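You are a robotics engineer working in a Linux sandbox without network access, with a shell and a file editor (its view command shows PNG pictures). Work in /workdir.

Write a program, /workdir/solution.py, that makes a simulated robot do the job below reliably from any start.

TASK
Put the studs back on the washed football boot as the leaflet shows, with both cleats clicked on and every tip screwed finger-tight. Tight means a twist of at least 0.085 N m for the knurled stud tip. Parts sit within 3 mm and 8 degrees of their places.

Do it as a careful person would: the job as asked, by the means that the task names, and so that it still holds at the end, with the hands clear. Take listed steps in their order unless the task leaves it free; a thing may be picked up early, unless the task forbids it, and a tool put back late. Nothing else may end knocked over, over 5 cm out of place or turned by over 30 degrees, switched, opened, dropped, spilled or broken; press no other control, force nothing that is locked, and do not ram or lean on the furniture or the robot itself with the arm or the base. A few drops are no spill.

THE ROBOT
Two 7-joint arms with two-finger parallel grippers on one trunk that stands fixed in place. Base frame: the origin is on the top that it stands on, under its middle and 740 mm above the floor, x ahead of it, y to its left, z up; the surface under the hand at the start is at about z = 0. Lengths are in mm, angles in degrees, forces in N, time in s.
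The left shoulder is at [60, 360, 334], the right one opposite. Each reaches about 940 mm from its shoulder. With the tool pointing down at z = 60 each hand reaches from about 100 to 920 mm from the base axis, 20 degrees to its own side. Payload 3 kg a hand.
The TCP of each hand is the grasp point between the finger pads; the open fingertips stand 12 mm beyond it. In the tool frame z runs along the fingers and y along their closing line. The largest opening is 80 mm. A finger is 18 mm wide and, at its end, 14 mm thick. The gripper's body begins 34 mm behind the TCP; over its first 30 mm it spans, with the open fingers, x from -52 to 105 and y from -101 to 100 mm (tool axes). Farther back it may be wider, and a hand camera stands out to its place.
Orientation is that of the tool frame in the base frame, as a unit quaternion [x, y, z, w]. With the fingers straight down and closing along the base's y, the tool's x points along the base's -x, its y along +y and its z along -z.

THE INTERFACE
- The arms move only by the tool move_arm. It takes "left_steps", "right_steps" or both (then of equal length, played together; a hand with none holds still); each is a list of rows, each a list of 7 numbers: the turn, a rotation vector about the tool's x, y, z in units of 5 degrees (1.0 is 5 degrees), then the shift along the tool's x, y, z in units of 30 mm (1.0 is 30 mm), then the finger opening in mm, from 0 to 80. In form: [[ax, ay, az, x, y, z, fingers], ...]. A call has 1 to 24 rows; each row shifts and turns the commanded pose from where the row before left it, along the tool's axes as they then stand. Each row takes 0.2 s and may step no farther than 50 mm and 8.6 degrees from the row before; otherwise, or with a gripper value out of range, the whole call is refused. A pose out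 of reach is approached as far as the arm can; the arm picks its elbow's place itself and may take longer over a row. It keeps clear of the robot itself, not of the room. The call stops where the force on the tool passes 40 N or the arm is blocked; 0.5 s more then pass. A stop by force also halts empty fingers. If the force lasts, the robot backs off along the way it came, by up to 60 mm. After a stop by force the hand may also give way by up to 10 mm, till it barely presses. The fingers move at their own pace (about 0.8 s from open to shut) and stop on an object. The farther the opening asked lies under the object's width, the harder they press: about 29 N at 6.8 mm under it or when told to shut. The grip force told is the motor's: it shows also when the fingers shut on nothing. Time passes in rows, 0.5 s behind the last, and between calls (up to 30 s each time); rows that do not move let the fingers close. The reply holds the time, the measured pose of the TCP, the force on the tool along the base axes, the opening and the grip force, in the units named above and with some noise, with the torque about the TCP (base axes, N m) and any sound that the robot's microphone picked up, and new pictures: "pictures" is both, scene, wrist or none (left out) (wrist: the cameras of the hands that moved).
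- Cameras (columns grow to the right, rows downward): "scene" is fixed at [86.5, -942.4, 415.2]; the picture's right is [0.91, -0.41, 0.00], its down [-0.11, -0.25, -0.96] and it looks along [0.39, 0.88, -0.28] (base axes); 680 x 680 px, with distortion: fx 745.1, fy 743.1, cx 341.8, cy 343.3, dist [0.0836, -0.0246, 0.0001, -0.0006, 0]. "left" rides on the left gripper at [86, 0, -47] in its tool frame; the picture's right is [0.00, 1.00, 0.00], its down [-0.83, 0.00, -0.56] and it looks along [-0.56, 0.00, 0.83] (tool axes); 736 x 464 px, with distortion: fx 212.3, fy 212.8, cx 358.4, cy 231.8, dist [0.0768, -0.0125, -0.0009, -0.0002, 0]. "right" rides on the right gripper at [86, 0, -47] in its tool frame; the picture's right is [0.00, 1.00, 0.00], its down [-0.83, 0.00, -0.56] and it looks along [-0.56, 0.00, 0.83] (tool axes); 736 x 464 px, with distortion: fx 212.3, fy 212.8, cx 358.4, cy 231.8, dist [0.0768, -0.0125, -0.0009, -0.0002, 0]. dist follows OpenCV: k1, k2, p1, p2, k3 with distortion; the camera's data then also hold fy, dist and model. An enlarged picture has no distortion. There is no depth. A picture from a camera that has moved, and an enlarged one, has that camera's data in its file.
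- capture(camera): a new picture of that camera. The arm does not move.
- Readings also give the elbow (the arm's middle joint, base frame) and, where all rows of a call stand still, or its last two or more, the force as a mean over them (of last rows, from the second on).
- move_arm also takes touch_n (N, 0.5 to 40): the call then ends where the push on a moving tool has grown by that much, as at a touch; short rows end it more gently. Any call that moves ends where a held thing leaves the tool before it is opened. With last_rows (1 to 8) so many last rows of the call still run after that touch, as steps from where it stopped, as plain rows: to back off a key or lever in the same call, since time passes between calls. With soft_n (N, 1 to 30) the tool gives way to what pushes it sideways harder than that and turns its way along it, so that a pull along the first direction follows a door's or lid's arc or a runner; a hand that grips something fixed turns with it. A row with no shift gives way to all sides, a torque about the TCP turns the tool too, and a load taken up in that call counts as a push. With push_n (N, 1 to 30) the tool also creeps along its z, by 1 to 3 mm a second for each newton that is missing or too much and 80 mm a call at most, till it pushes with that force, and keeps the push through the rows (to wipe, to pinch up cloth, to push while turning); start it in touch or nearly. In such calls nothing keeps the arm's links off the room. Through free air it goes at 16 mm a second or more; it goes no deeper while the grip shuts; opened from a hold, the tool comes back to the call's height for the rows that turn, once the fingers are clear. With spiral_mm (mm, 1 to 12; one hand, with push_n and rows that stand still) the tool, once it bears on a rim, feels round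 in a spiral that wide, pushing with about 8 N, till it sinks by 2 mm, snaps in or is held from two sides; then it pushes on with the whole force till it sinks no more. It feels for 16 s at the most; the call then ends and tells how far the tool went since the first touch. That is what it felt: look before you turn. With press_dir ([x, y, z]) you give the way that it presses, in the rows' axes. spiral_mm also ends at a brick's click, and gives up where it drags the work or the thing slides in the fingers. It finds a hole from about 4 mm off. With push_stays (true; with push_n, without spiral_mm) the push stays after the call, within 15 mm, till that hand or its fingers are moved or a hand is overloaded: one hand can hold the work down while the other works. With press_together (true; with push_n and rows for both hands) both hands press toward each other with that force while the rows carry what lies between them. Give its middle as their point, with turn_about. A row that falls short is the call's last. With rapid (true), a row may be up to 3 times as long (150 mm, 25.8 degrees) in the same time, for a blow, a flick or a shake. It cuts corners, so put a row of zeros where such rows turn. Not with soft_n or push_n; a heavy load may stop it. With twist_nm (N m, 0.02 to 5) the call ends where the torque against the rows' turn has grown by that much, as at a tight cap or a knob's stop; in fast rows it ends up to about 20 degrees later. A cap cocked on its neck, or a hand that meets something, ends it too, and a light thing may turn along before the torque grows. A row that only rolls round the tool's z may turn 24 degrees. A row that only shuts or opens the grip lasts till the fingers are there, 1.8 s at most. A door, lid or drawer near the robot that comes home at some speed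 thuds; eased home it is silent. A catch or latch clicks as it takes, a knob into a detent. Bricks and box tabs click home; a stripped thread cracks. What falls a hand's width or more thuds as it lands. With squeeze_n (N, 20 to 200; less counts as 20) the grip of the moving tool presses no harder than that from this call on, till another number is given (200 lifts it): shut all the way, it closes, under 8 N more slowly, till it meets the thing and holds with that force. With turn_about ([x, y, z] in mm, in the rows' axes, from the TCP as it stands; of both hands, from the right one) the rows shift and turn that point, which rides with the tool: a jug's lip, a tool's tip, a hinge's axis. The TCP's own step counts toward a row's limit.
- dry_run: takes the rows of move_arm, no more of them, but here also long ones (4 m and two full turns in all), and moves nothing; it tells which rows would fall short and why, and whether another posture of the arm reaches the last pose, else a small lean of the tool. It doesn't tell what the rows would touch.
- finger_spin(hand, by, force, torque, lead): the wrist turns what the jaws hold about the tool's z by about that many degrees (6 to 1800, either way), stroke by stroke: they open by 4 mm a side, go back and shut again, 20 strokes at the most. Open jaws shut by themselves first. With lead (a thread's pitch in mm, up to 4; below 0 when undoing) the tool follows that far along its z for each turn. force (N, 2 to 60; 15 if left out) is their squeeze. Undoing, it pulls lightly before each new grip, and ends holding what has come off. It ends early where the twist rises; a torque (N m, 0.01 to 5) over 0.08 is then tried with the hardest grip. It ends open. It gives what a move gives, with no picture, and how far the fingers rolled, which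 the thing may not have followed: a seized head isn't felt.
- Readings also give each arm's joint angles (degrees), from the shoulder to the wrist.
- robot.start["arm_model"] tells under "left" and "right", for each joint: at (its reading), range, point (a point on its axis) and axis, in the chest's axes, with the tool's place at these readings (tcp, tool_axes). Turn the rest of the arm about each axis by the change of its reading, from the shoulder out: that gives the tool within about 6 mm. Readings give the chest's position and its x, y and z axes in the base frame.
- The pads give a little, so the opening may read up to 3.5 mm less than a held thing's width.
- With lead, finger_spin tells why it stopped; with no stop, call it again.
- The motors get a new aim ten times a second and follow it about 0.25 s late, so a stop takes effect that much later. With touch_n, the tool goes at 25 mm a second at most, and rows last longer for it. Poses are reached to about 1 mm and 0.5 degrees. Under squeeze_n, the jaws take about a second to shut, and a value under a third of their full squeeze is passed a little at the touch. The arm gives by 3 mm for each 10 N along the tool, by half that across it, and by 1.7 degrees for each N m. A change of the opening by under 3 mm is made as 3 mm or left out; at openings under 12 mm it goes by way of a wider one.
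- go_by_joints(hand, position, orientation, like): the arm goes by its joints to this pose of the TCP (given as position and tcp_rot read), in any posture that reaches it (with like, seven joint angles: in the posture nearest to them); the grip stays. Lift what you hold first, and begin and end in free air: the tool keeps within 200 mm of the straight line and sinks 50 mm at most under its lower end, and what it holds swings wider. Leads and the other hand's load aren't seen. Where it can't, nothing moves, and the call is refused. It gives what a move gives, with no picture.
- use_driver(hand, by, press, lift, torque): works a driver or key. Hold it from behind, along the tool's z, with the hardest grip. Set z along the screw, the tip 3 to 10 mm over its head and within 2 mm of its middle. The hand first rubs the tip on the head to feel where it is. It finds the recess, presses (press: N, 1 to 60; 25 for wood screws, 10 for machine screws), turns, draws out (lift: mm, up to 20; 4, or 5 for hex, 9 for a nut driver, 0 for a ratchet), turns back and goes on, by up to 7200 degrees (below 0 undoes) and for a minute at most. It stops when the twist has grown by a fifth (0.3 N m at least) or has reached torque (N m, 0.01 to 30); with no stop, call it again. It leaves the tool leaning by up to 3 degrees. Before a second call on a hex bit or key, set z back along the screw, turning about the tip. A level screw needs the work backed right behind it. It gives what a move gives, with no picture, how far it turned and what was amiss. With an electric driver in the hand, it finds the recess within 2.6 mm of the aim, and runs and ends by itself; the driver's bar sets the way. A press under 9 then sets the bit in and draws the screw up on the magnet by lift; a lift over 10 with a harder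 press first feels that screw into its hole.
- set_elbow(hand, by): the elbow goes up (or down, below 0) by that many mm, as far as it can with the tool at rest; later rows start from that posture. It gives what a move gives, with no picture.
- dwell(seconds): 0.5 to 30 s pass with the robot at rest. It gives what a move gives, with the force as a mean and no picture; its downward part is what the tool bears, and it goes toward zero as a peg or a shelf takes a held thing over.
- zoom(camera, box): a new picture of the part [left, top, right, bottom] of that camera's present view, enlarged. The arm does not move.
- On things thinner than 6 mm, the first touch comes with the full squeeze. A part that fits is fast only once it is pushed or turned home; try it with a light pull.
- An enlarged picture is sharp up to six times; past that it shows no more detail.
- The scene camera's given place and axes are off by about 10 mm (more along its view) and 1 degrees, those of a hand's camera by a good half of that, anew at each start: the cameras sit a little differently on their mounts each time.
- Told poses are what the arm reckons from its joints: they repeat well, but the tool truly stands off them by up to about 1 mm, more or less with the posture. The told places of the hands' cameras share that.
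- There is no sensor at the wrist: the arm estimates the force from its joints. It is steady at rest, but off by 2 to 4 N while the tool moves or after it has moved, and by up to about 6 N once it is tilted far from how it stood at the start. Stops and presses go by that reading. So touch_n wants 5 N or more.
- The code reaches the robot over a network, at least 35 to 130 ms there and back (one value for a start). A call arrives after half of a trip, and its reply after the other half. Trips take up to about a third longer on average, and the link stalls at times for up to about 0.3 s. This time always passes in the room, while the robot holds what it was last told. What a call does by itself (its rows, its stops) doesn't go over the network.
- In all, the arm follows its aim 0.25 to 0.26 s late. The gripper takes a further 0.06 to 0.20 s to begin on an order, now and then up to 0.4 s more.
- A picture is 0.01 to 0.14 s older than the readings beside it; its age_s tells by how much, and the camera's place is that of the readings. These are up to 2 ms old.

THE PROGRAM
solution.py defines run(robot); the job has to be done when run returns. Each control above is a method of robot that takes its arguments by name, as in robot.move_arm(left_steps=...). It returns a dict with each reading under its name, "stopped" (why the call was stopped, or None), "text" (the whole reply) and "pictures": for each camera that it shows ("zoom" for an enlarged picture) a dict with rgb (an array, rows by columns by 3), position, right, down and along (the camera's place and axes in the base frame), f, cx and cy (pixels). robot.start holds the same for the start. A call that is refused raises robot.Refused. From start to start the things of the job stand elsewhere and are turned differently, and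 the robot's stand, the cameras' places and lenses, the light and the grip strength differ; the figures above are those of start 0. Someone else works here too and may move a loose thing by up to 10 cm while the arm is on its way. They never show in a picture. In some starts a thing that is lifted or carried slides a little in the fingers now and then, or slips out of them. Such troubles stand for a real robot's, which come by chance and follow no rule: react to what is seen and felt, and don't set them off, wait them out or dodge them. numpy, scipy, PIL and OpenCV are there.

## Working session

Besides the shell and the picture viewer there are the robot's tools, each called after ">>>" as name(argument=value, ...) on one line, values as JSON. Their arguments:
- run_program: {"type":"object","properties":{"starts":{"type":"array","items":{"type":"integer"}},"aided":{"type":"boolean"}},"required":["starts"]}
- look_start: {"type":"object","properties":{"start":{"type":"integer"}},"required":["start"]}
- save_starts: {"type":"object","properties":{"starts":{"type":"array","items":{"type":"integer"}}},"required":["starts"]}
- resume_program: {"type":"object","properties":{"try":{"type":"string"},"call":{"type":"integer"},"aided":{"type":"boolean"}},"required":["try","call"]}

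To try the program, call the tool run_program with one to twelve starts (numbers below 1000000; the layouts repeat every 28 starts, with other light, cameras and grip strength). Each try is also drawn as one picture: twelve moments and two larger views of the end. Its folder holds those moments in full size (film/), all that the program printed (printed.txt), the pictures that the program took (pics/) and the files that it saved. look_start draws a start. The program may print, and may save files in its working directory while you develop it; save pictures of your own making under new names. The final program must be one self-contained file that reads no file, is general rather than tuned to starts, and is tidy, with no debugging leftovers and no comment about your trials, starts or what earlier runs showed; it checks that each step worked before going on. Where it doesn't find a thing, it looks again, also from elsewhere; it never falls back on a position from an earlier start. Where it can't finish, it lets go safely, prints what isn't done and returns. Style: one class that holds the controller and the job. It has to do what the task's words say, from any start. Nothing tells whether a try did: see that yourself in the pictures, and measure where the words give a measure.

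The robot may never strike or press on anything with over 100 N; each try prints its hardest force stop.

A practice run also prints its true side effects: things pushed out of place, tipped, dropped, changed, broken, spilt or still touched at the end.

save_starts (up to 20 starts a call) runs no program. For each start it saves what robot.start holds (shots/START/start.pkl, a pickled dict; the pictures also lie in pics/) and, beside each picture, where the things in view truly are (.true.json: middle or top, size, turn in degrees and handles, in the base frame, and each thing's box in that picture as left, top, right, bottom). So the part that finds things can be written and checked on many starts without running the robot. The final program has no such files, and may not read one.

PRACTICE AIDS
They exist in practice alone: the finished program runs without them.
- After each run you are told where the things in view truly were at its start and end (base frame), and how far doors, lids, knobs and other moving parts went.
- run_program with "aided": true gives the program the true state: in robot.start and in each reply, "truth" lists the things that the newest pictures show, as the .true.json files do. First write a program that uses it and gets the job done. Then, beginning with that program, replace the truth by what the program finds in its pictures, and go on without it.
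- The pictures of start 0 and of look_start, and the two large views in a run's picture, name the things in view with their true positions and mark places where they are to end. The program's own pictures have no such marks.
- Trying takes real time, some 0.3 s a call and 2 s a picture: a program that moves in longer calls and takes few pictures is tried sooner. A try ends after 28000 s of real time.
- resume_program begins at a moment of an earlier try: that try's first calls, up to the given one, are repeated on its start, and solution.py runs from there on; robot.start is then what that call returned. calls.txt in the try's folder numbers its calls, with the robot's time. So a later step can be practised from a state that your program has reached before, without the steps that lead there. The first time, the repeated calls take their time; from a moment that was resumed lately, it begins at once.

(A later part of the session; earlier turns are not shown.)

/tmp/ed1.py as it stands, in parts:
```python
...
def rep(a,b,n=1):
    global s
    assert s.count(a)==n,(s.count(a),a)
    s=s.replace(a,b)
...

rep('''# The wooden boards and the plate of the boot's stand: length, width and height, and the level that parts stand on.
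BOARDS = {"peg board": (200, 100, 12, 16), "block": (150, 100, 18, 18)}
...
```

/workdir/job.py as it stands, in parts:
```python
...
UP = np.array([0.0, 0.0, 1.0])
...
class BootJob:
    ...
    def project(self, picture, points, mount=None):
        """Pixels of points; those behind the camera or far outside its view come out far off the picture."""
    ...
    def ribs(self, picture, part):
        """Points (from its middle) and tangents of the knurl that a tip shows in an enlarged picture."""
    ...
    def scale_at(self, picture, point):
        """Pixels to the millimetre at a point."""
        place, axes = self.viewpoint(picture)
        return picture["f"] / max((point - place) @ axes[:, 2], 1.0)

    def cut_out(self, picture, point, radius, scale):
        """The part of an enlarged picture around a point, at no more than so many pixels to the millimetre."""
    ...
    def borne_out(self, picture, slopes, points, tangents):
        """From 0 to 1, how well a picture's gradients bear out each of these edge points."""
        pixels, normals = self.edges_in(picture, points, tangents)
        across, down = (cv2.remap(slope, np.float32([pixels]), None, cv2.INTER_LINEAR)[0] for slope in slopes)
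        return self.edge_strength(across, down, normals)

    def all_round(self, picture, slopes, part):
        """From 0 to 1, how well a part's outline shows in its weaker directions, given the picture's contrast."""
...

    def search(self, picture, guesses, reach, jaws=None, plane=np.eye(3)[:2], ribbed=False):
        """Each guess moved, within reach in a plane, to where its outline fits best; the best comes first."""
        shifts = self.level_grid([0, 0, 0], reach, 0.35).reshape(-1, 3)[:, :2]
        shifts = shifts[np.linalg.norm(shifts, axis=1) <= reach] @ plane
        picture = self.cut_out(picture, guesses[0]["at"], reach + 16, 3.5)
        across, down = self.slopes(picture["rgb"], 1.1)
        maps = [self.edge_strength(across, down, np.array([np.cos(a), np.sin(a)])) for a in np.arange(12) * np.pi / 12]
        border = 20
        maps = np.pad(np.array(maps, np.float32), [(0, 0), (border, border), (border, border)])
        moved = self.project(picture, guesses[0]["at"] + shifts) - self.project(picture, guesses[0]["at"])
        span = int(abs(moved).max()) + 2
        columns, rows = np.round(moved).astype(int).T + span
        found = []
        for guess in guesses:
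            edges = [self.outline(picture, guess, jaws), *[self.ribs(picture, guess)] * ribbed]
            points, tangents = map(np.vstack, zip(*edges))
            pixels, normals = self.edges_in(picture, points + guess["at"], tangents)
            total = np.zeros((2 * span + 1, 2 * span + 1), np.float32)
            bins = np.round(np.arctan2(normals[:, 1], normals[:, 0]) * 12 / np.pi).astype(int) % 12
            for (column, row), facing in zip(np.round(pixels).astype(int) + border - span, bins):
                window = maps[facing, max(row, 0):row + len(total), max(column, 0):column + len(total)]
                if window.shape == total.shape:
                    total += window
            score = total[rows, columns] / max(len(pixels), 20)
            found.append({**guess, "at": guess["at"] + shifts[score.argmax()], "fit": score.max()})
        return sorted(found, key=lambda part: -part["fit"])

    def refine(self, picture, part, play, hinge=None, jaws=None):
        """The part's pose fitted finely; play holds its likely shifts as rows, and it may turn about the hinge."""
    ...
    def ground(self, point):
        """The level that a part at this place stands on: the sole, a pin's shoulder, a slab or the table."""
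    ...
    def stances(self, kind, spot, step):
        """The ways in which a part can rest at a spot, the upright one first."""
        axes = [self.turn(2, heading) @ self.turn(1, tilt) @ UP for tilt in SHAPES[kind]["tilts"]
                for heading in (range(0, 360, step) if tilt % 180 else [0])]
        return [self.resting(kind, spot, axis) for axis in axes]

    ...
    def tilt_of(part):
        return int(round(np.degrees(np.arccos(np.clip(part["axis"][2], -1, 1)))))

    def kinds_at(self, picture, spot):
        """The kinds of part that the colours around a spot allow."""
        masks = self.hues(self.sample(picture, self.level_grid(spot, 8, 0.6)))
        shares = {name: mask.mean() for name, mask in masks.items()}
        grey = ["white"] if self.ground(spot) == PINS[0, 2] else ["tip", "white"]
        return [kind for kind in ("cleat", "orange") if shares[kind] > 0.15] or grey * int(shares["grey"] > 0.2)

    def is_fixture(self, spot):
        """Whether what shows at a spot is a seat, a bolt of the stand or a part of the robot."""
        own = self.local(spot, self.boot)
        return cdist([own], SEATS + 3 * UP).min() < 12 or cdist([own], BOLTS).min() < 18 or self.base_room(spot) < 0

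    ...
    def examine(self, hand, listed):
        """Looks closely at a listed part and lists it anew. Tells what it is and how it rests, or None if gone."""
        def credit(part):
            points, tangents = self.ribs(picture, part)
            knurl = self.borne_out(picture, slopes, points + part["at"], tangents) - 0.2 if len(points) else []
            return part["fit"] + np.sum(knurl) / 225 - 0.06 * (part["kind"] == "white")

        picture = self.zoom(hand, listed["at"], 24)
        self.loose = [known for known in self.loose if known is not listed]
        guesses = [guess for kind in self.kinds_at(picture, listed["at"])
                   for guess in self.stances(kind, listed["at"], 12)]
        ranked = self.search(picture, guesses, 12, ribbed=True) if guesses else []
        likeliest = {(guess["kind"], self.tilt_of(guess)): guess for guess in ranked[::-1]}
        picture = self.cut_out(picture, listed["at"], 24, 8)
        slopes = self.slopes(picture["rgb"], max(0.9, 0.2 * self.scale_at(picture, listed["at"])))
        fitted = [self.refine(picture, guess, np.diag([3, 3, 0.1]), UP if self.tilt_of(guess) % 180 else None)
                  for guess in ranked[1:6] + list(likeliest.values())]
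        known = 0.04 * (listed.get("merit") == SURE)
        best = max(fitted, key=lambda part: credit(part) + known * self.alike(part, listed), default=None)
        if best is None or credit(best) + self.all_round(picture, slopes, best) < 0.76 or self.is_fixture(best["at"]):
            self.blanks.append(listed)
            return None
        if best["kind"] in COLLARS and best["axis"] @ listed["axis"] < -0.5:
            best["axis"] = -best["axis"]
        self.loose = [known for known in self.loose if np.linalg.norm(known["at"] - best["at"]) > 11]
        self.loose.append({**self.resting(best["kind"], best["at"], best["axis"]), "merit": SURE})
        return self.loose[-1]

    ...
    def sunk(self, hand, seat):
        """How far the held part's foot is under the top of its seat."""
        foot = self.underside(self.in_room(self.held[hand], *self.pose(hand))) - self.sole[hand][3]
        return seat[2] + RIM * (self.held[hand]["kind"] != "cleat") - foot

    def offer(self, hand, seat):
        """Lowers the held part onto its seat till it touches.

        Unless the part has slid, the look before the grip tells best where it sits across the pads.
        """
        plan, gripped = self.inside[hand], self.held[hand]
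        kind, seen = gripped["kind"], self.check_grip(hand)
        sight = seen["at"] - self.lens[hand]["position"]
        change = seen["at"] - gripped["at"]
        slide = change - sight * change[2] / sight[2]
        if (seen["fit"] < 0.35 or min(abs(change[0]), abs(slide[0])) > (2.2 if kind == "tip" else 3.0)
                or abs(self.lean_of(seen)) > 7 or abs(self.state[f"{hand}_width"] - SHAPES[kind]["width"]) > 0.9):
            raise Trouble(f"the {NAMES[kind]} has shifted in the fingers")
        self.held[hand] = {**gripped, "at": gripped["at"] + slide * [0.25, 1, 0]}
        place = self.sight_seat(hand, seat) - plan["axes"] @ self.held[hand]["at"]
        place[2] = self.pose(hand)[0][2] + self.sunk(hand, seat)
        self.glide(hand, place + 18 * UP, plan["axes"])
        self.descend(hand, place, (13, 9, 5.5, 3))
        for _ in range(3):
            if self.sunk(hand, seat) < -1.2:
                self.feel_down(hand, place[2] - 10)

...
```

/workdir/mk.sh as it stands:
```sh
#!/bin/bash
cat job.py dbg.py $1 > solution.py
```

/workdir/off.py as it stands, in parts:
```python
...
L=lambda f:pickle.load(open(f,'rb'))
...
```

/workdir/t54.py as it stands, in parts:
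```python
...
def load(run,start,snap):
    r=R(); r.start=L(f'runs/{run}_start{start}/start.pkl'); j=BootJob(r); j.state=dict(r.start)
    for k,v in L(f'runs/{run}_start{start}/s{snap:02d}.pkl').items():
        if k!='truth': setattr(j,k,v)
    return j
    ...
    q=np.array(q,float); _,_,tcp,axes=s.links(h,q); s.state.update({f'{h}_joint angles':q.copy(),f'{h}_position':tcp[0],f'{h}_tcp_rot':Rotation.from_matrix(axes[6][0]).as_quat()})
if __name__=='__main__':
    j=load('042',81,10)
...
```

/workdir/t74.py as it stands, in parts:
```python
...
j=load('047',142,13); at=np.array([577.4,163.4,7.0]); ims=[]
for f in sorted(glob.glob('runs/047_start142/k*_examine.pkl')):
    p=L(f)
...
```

View /tmp/a.png

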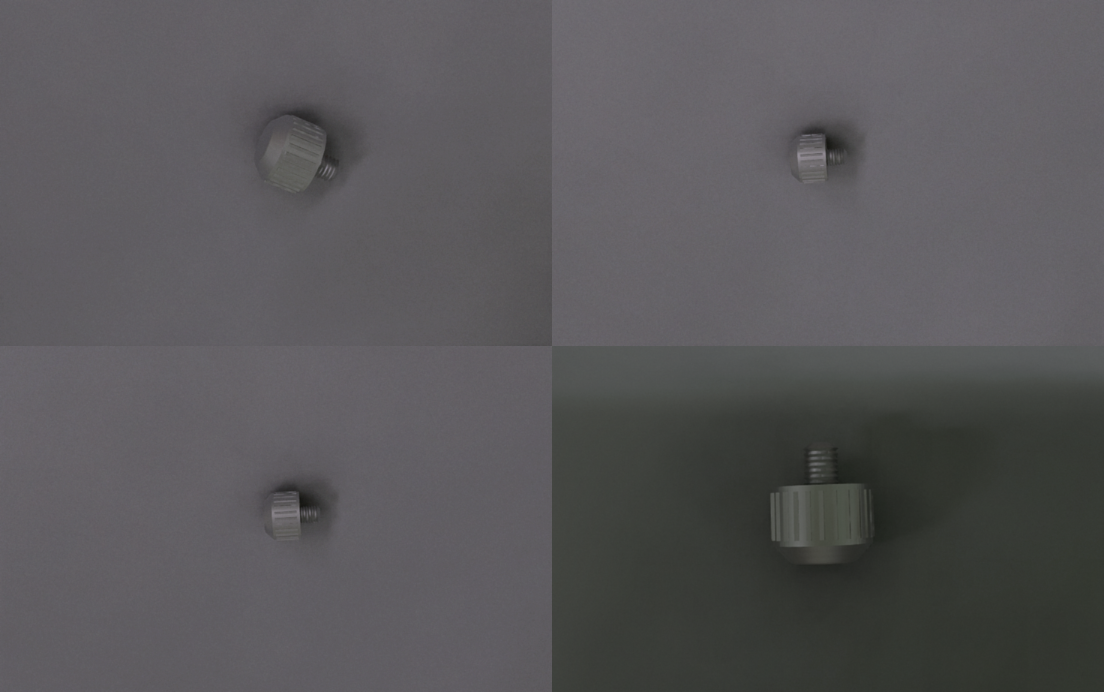

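```bash
cd /workdir; cat > t75.py <<'EOF'
from t54 import *
import glob,os,sys
def scores(j,p):
    listed=p['args'][1]; j.mount=p['mount']; j.boards=p['boards']; j.sole=p['sole']; j.boot=np.array(list(p['sole'].values())[0][:3])
    picture={**p,'rgb':p['rgb'].astype('f4')}; self=j
    def knurl(part,sl):
        points, tangents = self.ribs(picture, part)
        return np.sum(self.borne_out(picture, sl, points + part["at"], tangents) - 0.2 if len(points) else [])/225
    def credit(part): return part["fit"] + knurl(part,slopes) - 0.06 * (part["kind"] == "white")
    guesses = [guess for kind in self.kinds_at(picture, listed["at"]) for guess in self.stances(kind, listed["at"], 12)]
    if not guesses: return None
    ranked = self.search(picture, guesses, 12, ribbed=True)
    likeliest = {(guess["kind"], self.tilt_of(guess)): guess for guess in ranked[::-1]}
    picture = self.cut_out(picture, listed["at"], 24, 8)
    slopes = self.slopes(picture["rgb"], max(0.9, 0.2 * self.scale_at(picture, listed["at"])))
    fitted = [self.refine(picture, guess, np.diag([3, 3, 0.1]), UP if self.tilt_of(guess) % 180 else None) for guess in ranked[1:6] + list(likeliest.values())]
    best=max(fitted,key=credit)
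    mag=np.linalg.norm(np.concatenate(slopes,axis=-1),axis=-1)
    return dict(best=best,credit=credit(best),round=self.all_round(picture,slopes,best),fix=self.is_fixture(best['at']),p90=np.percentile(mag,90),p50=np.percentile(mag,50),crop=cv2.resize(np.clip(picture['rgb'],0,255).astype('u1')[...,::-1],(110,110)))
if __name__=='__main__':
    out=[]
    for d in sorted(glob.glob('runs/04[67]_start*'))[int(sys.argv[1])::2]:
        run,start=d[5:].split('_start'); j=load(run,int(start),0)
        for f in sorted(glob.glob(d+'/k*_examine.pkl')):
            p=L(f)
            if p['result'] is not None and p['result']['kind'] in ('cleat','orange'): continue
            if p['result'] is not None and p['result']['kind']=='tip' and p['result']['axis'][2]>.99 and hash(f)%3: continue
            s=scores(j,p)
            if s: out.append({**s,'f':f,'ok':p['result'] is not None})
    pickle.dump(out,open(f'/tmp/sc{sys.argv[1]}.pkl','wb'))
EOF
ls runs/04[67]_start*/k*_examine.pkl | wc -l; (OMP_NUM_THREADS=1 timeout 560 python3 t75.py 0 & OMP_NUM_THREADS=1 timeout 560 python3 t75.py 1; wait); ls -la /tmp/sc?.pkl
```

```text
1362
-rw-r--r-- 1 agent agent 14648195 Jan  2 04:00 /tmp/sc0.pkl
-rw-r--r-- 1 agent agent 13696572 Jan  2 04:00 /tmp/sc1.pkl
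```

```bash
cd /workdir; cat > t76.py <<'EOF'
import pickle,numpy as np,cv2
D=pickle.load(open('/tmp/sc0.pkl','rb'))+pickle.load(open('/tmp/sc1.pkl','rb'))
for d in D: d['s']=d['credit']+d['round']
print(len(D), sum(not d['ok'] for d in D))
R=sorted([d for d in D if not d['fix'] and 0.45<d['s']<0.88],key=lambda d:-d['s'])
print(len(R), np.histogram([d['s'] for d in D if not d['fix']],np.arange(0,1.5,.1))[0])
ims=[]
for d in R[:90]:
    im=d['crop'].copy(); cv2.putText(im,f"{d['s']:.2f} {d['best']['kind'][0]}",(2,11),0,.4,(0,255,255) if d['s']>=.76 else (0,0,255)); cv2.putText(im,d['f'].split('start')[1].replace('/k',':').split('_')[0],(2,106),0,.35,(255,255,0)); ims.append(im)
while len(ims)%10: ims.append(ims[0]*0)
cv2.imwrite('/tmp/a.png',np.vstack([np.hstack(ims[i:i+10]) for i in range(0,len(ims),10)]))
EOF
python3 t76.py
```

```text
774 458
60 [  0  42 138  77  24  20  13  11   8   9  15  32  49  94]
```

View /tmp/a.png

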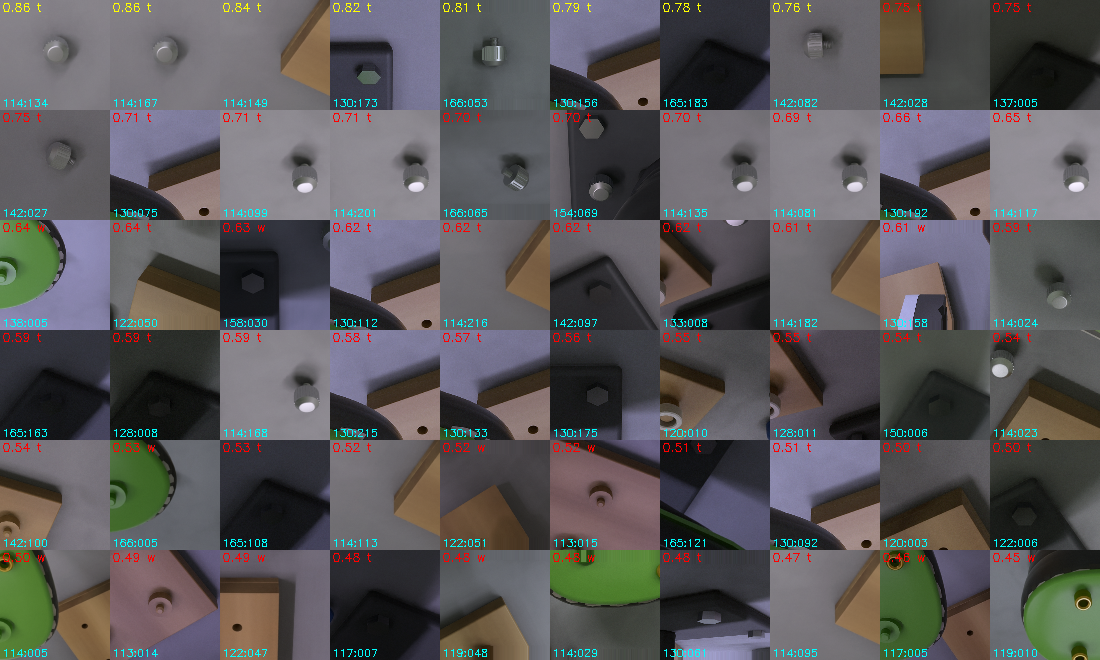

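```bash
cd /workdir; cat > t77.py <<'EOF'
from t54 import *
D=pickle.load(open('/tmp/sc0.pkl','rb'))+pickle.load(open('/tmp/sc1.pkl','rb'))
j=load('047',142,0); out=[]
for d in D:
    d['s']=d['credit']+d['round']
    if d['fix'] or d['s']<0.3: continue
    p=L(d['f']); j.mount=p['mount']; listed=p['args'][1]; picture={**p,'rgb':p['rgb'].astype('f4')}
    picture = j.cut_out(picture, listed["at"], 24, 8)
    slopes = j.slopes(picture["rgb"], max(0.9, 0.2 * j.scale_at(picture, listed["at"])))
    mag=np.linalg.norm(np.concatenate(slopes,axis=-1),axis=-1)
    r=np.linalg.norm(np.indices(mag.shape)[::-1].transpose(1,2,0)-j.project(picture,d['best']['at']),axis=-1)/j.scale_at(picture,d['best']['at'])
    d['ratio']=mag[r<8].mean()/mag[(r>14)&(r<24)].mean()
    d['ratio2']=np.percentile(mag[r<9],75)/np.percentile(mag[(r>14)&(r<24)],97)
    out.append(d)
pickle.dump(out,open('/tmp/sc2.pkl','wb'))
R=sorted([d for d in out if d['s']<0.9],key=lambda d:-d['ratio2'])
ims=[]
for d in R[:50]:
    im=d['crop'].copy(); cv2.putText(im,f"{d['s']:.2f} {d['ratio']:.1f} {d['ratio2']:.1f}",(2,11),0,.4,(0,255,255) if d['s']>=.76 else (0,0,255)); cv2.putText(im,d['f'].split('start')[1].replace('/k',':').split('_')[0]+d['best']['kind'][0]+str(j.tilt_of(d['best'])),(2,106),0,.35,(255,255,0)); ims.append(im)
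cv2.imwrite('/tmp/a.png',np.vstack([np.hstack(ims[i:i+10]) for i in range(0,len(ims),10)]))
print(len(R), np.percentile([d['ratio2'] for d in out if d['s']>1],[5,25,50,75]))
EOF
python3 t77.py
```

```text
153 [0.79 2.05 2.76 3.56]
```

View /tmp/a.png

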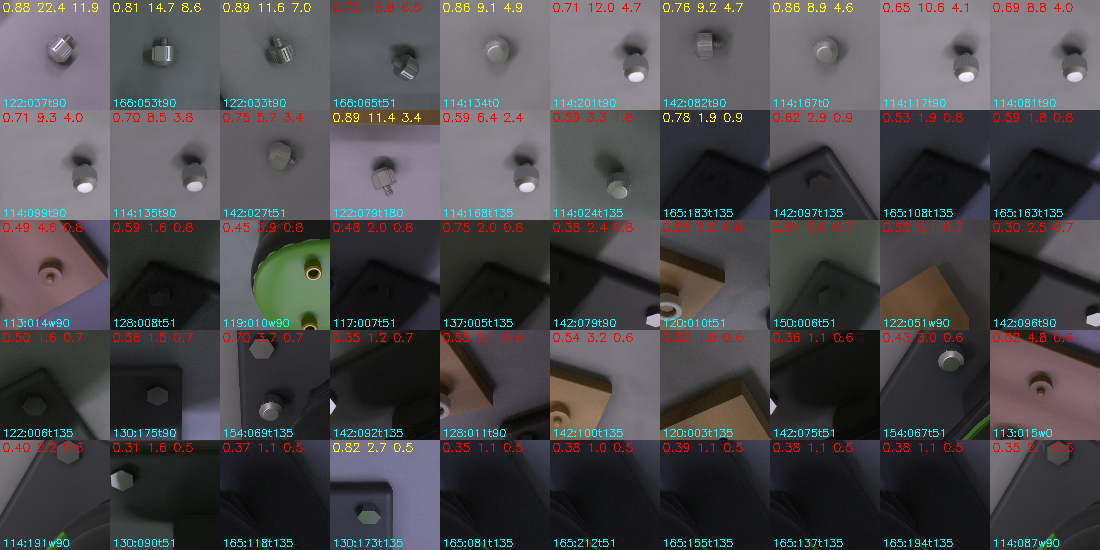

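```bash
cd /workdir
cat > /tmp/e12.py <<'EOF'
exec(open('/tmp/ed1.py').read().split("rep('''# The wooden")[0])
rep('''    def search(self, picture, guesses, reach''', '''    def stands_alone(self, picture, slopes, part):
        """Whether a part lies on the bare table and shows edges where nothing around it does."""
        steepness = np.linalg.norm(np.concatenate(slopes, axis=-1), axis=-1)
        pixels = np.stack(np.indices(steepness.shape)[::-1], axis=-1)
        radius = np.linalg.norm(pixels - self.project(picture, part["at"]), axis=-1) / self.scale_at(picture, part["at"])
        within, around = steepness[radius < 9], steepness[abs(radius - 19) < 5]
        return not self.ground(part["at"]) and np.percentile(within, 75) > 1.5 * np.percentile(around, 97)

    def search(self, picture, guesses, reach''')
rep('''        if best is None or credit(best) + self.all_round(picture, slopes, best) < 0.76 or self.is_fixture(best["at"]):
''', '''        evidence = best and credit(best) + self.all_round(picture, slopes, best)
        if not best or evidence + 0.25 * self.stands_alone(picture, slopes, best) < 0.76 or self.is_fixture(best["at"]):
''')
rep('''            if self.sunk(hand, seat) < -1.2:
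                self.feel_down''', '''            if self.sunk(hand, seat) < 0:
                self.feel_down''')
open('job.py','w').write(s)
EOF
python3 /tmp/e12.py; sed -n 1073,1086p job.py; awk 'length>120{print FILENAME": "FNR}' job.py
```

```text
                            if all(np.linalg.norm((pose - other)[:2]) > 90 for other in self.boards.values())}

    def ground(self, point):
        """The level that a part at this place stands on: the sole, a pin's shoulder, a slab or the table."""
        if point[2] > 100:
            return DECK
        if (np.linalg.norm((self.pins() - point)[:, :2], axis=1) < 13).any():
            return PINS[0, 2]
        for pose, size in self.slabs():
            if (abs(self.local(point, pose)[:2]) < np.divide(size[:2], 2)).all():
                return size[2]
        return 0.0

    def round_spots(self, picture, grid):
job.py: 975
```

```bash
cd /workdir; cat > /tmp/e13.py <<'EOF'
exec(open('/tmp/ed1.py').read().split("rep('''# The wooden")[0])
rep('''        pixels = np.stack(np.indices(steepness.shape)[::-1], axis=-1)
        radius = np.linalg.norm(pixels - self.project(picture, part["at"]), axis=-1) / self.scale_at(picture, part["at"])
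''', '''        offsets = np.stack(np.indices(steepness.shape)[::-1], axis=-1) - self.project(picture, part["at"])
        radius = np.linalg.norm(offsets, axis=-1) / self.scale_at(picture, part["at"])
''')
open('job.py','w').write(s)
EOF
python3 /tmp/e13.py; awk 'length>120{print FILENAME": "FNR}' job.py
cat > t78.py <<'EOF'
from t54 import *
import glob,sys
D=pickle.load(open('/tmp/sc0.pkl','rb'))+pickle.load(open('/tmp/sc1.pkl','rb'))
j=load('047',142,0); n=0
for d in D:
    s=d['credit']+d['round']
    if s>0.8 or s<0.4: continue
    p=L(d['f']); j.mount=p['mount']; j.boards=p['boards']; j.sole=p['sole']; j.boot=np.array(list(p['sole'].values())[0][:3]); j.loose=[]; j.blanks=[]
    j.zoom=lambda *a: {**p,'rgb':p['rgb'].astype('f4')}
    r=j.examine(p['hand'],p['args'][1]); n+=1
    if r: print(d['f'][5:22],'%.2f'%s,r['kind'],j.tilt_of(r),r['at'].round())
print(n)
EOF
python3 t78.py
```

```text
046_start130/k156 0.79 tip 90 [ 241. -168.   25.]
047_start165/k183 0.78 tip 135 [ 236. -179.    9.]
046_start114/k024 0.59 tip 135 [383. -23.   9.]
046_start114/k081 0.69 tip 90 [ 209. -173.    7.]
046_start114/k099 0.71 tip 90 [ 209. -173.    7.]
046_start114/k117 0.65 tip 90 [ 208. -173.    7.]
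046_start114/k135 0.70 tip 90 [ 209. -173.    7.]
046_start114/k168 0.59 tip 135 [ 213. -176.    9.]
046_start114/k201 0.71 tip 90 [ 207. -172.    7.]
047_start142/k027 0.75 tip 51 [575. 164.   7.]
047_start142/k082 0.76 tip 90 [577. 168.   7.]
047_start166/k065 0.70 tip 51 [358.  70.   7.]
122
```

```bash
cd /workdir; cp job.py v/job_053.py; ./mk.sh; python3 -c "import solution"
```

```text
(no output)
```

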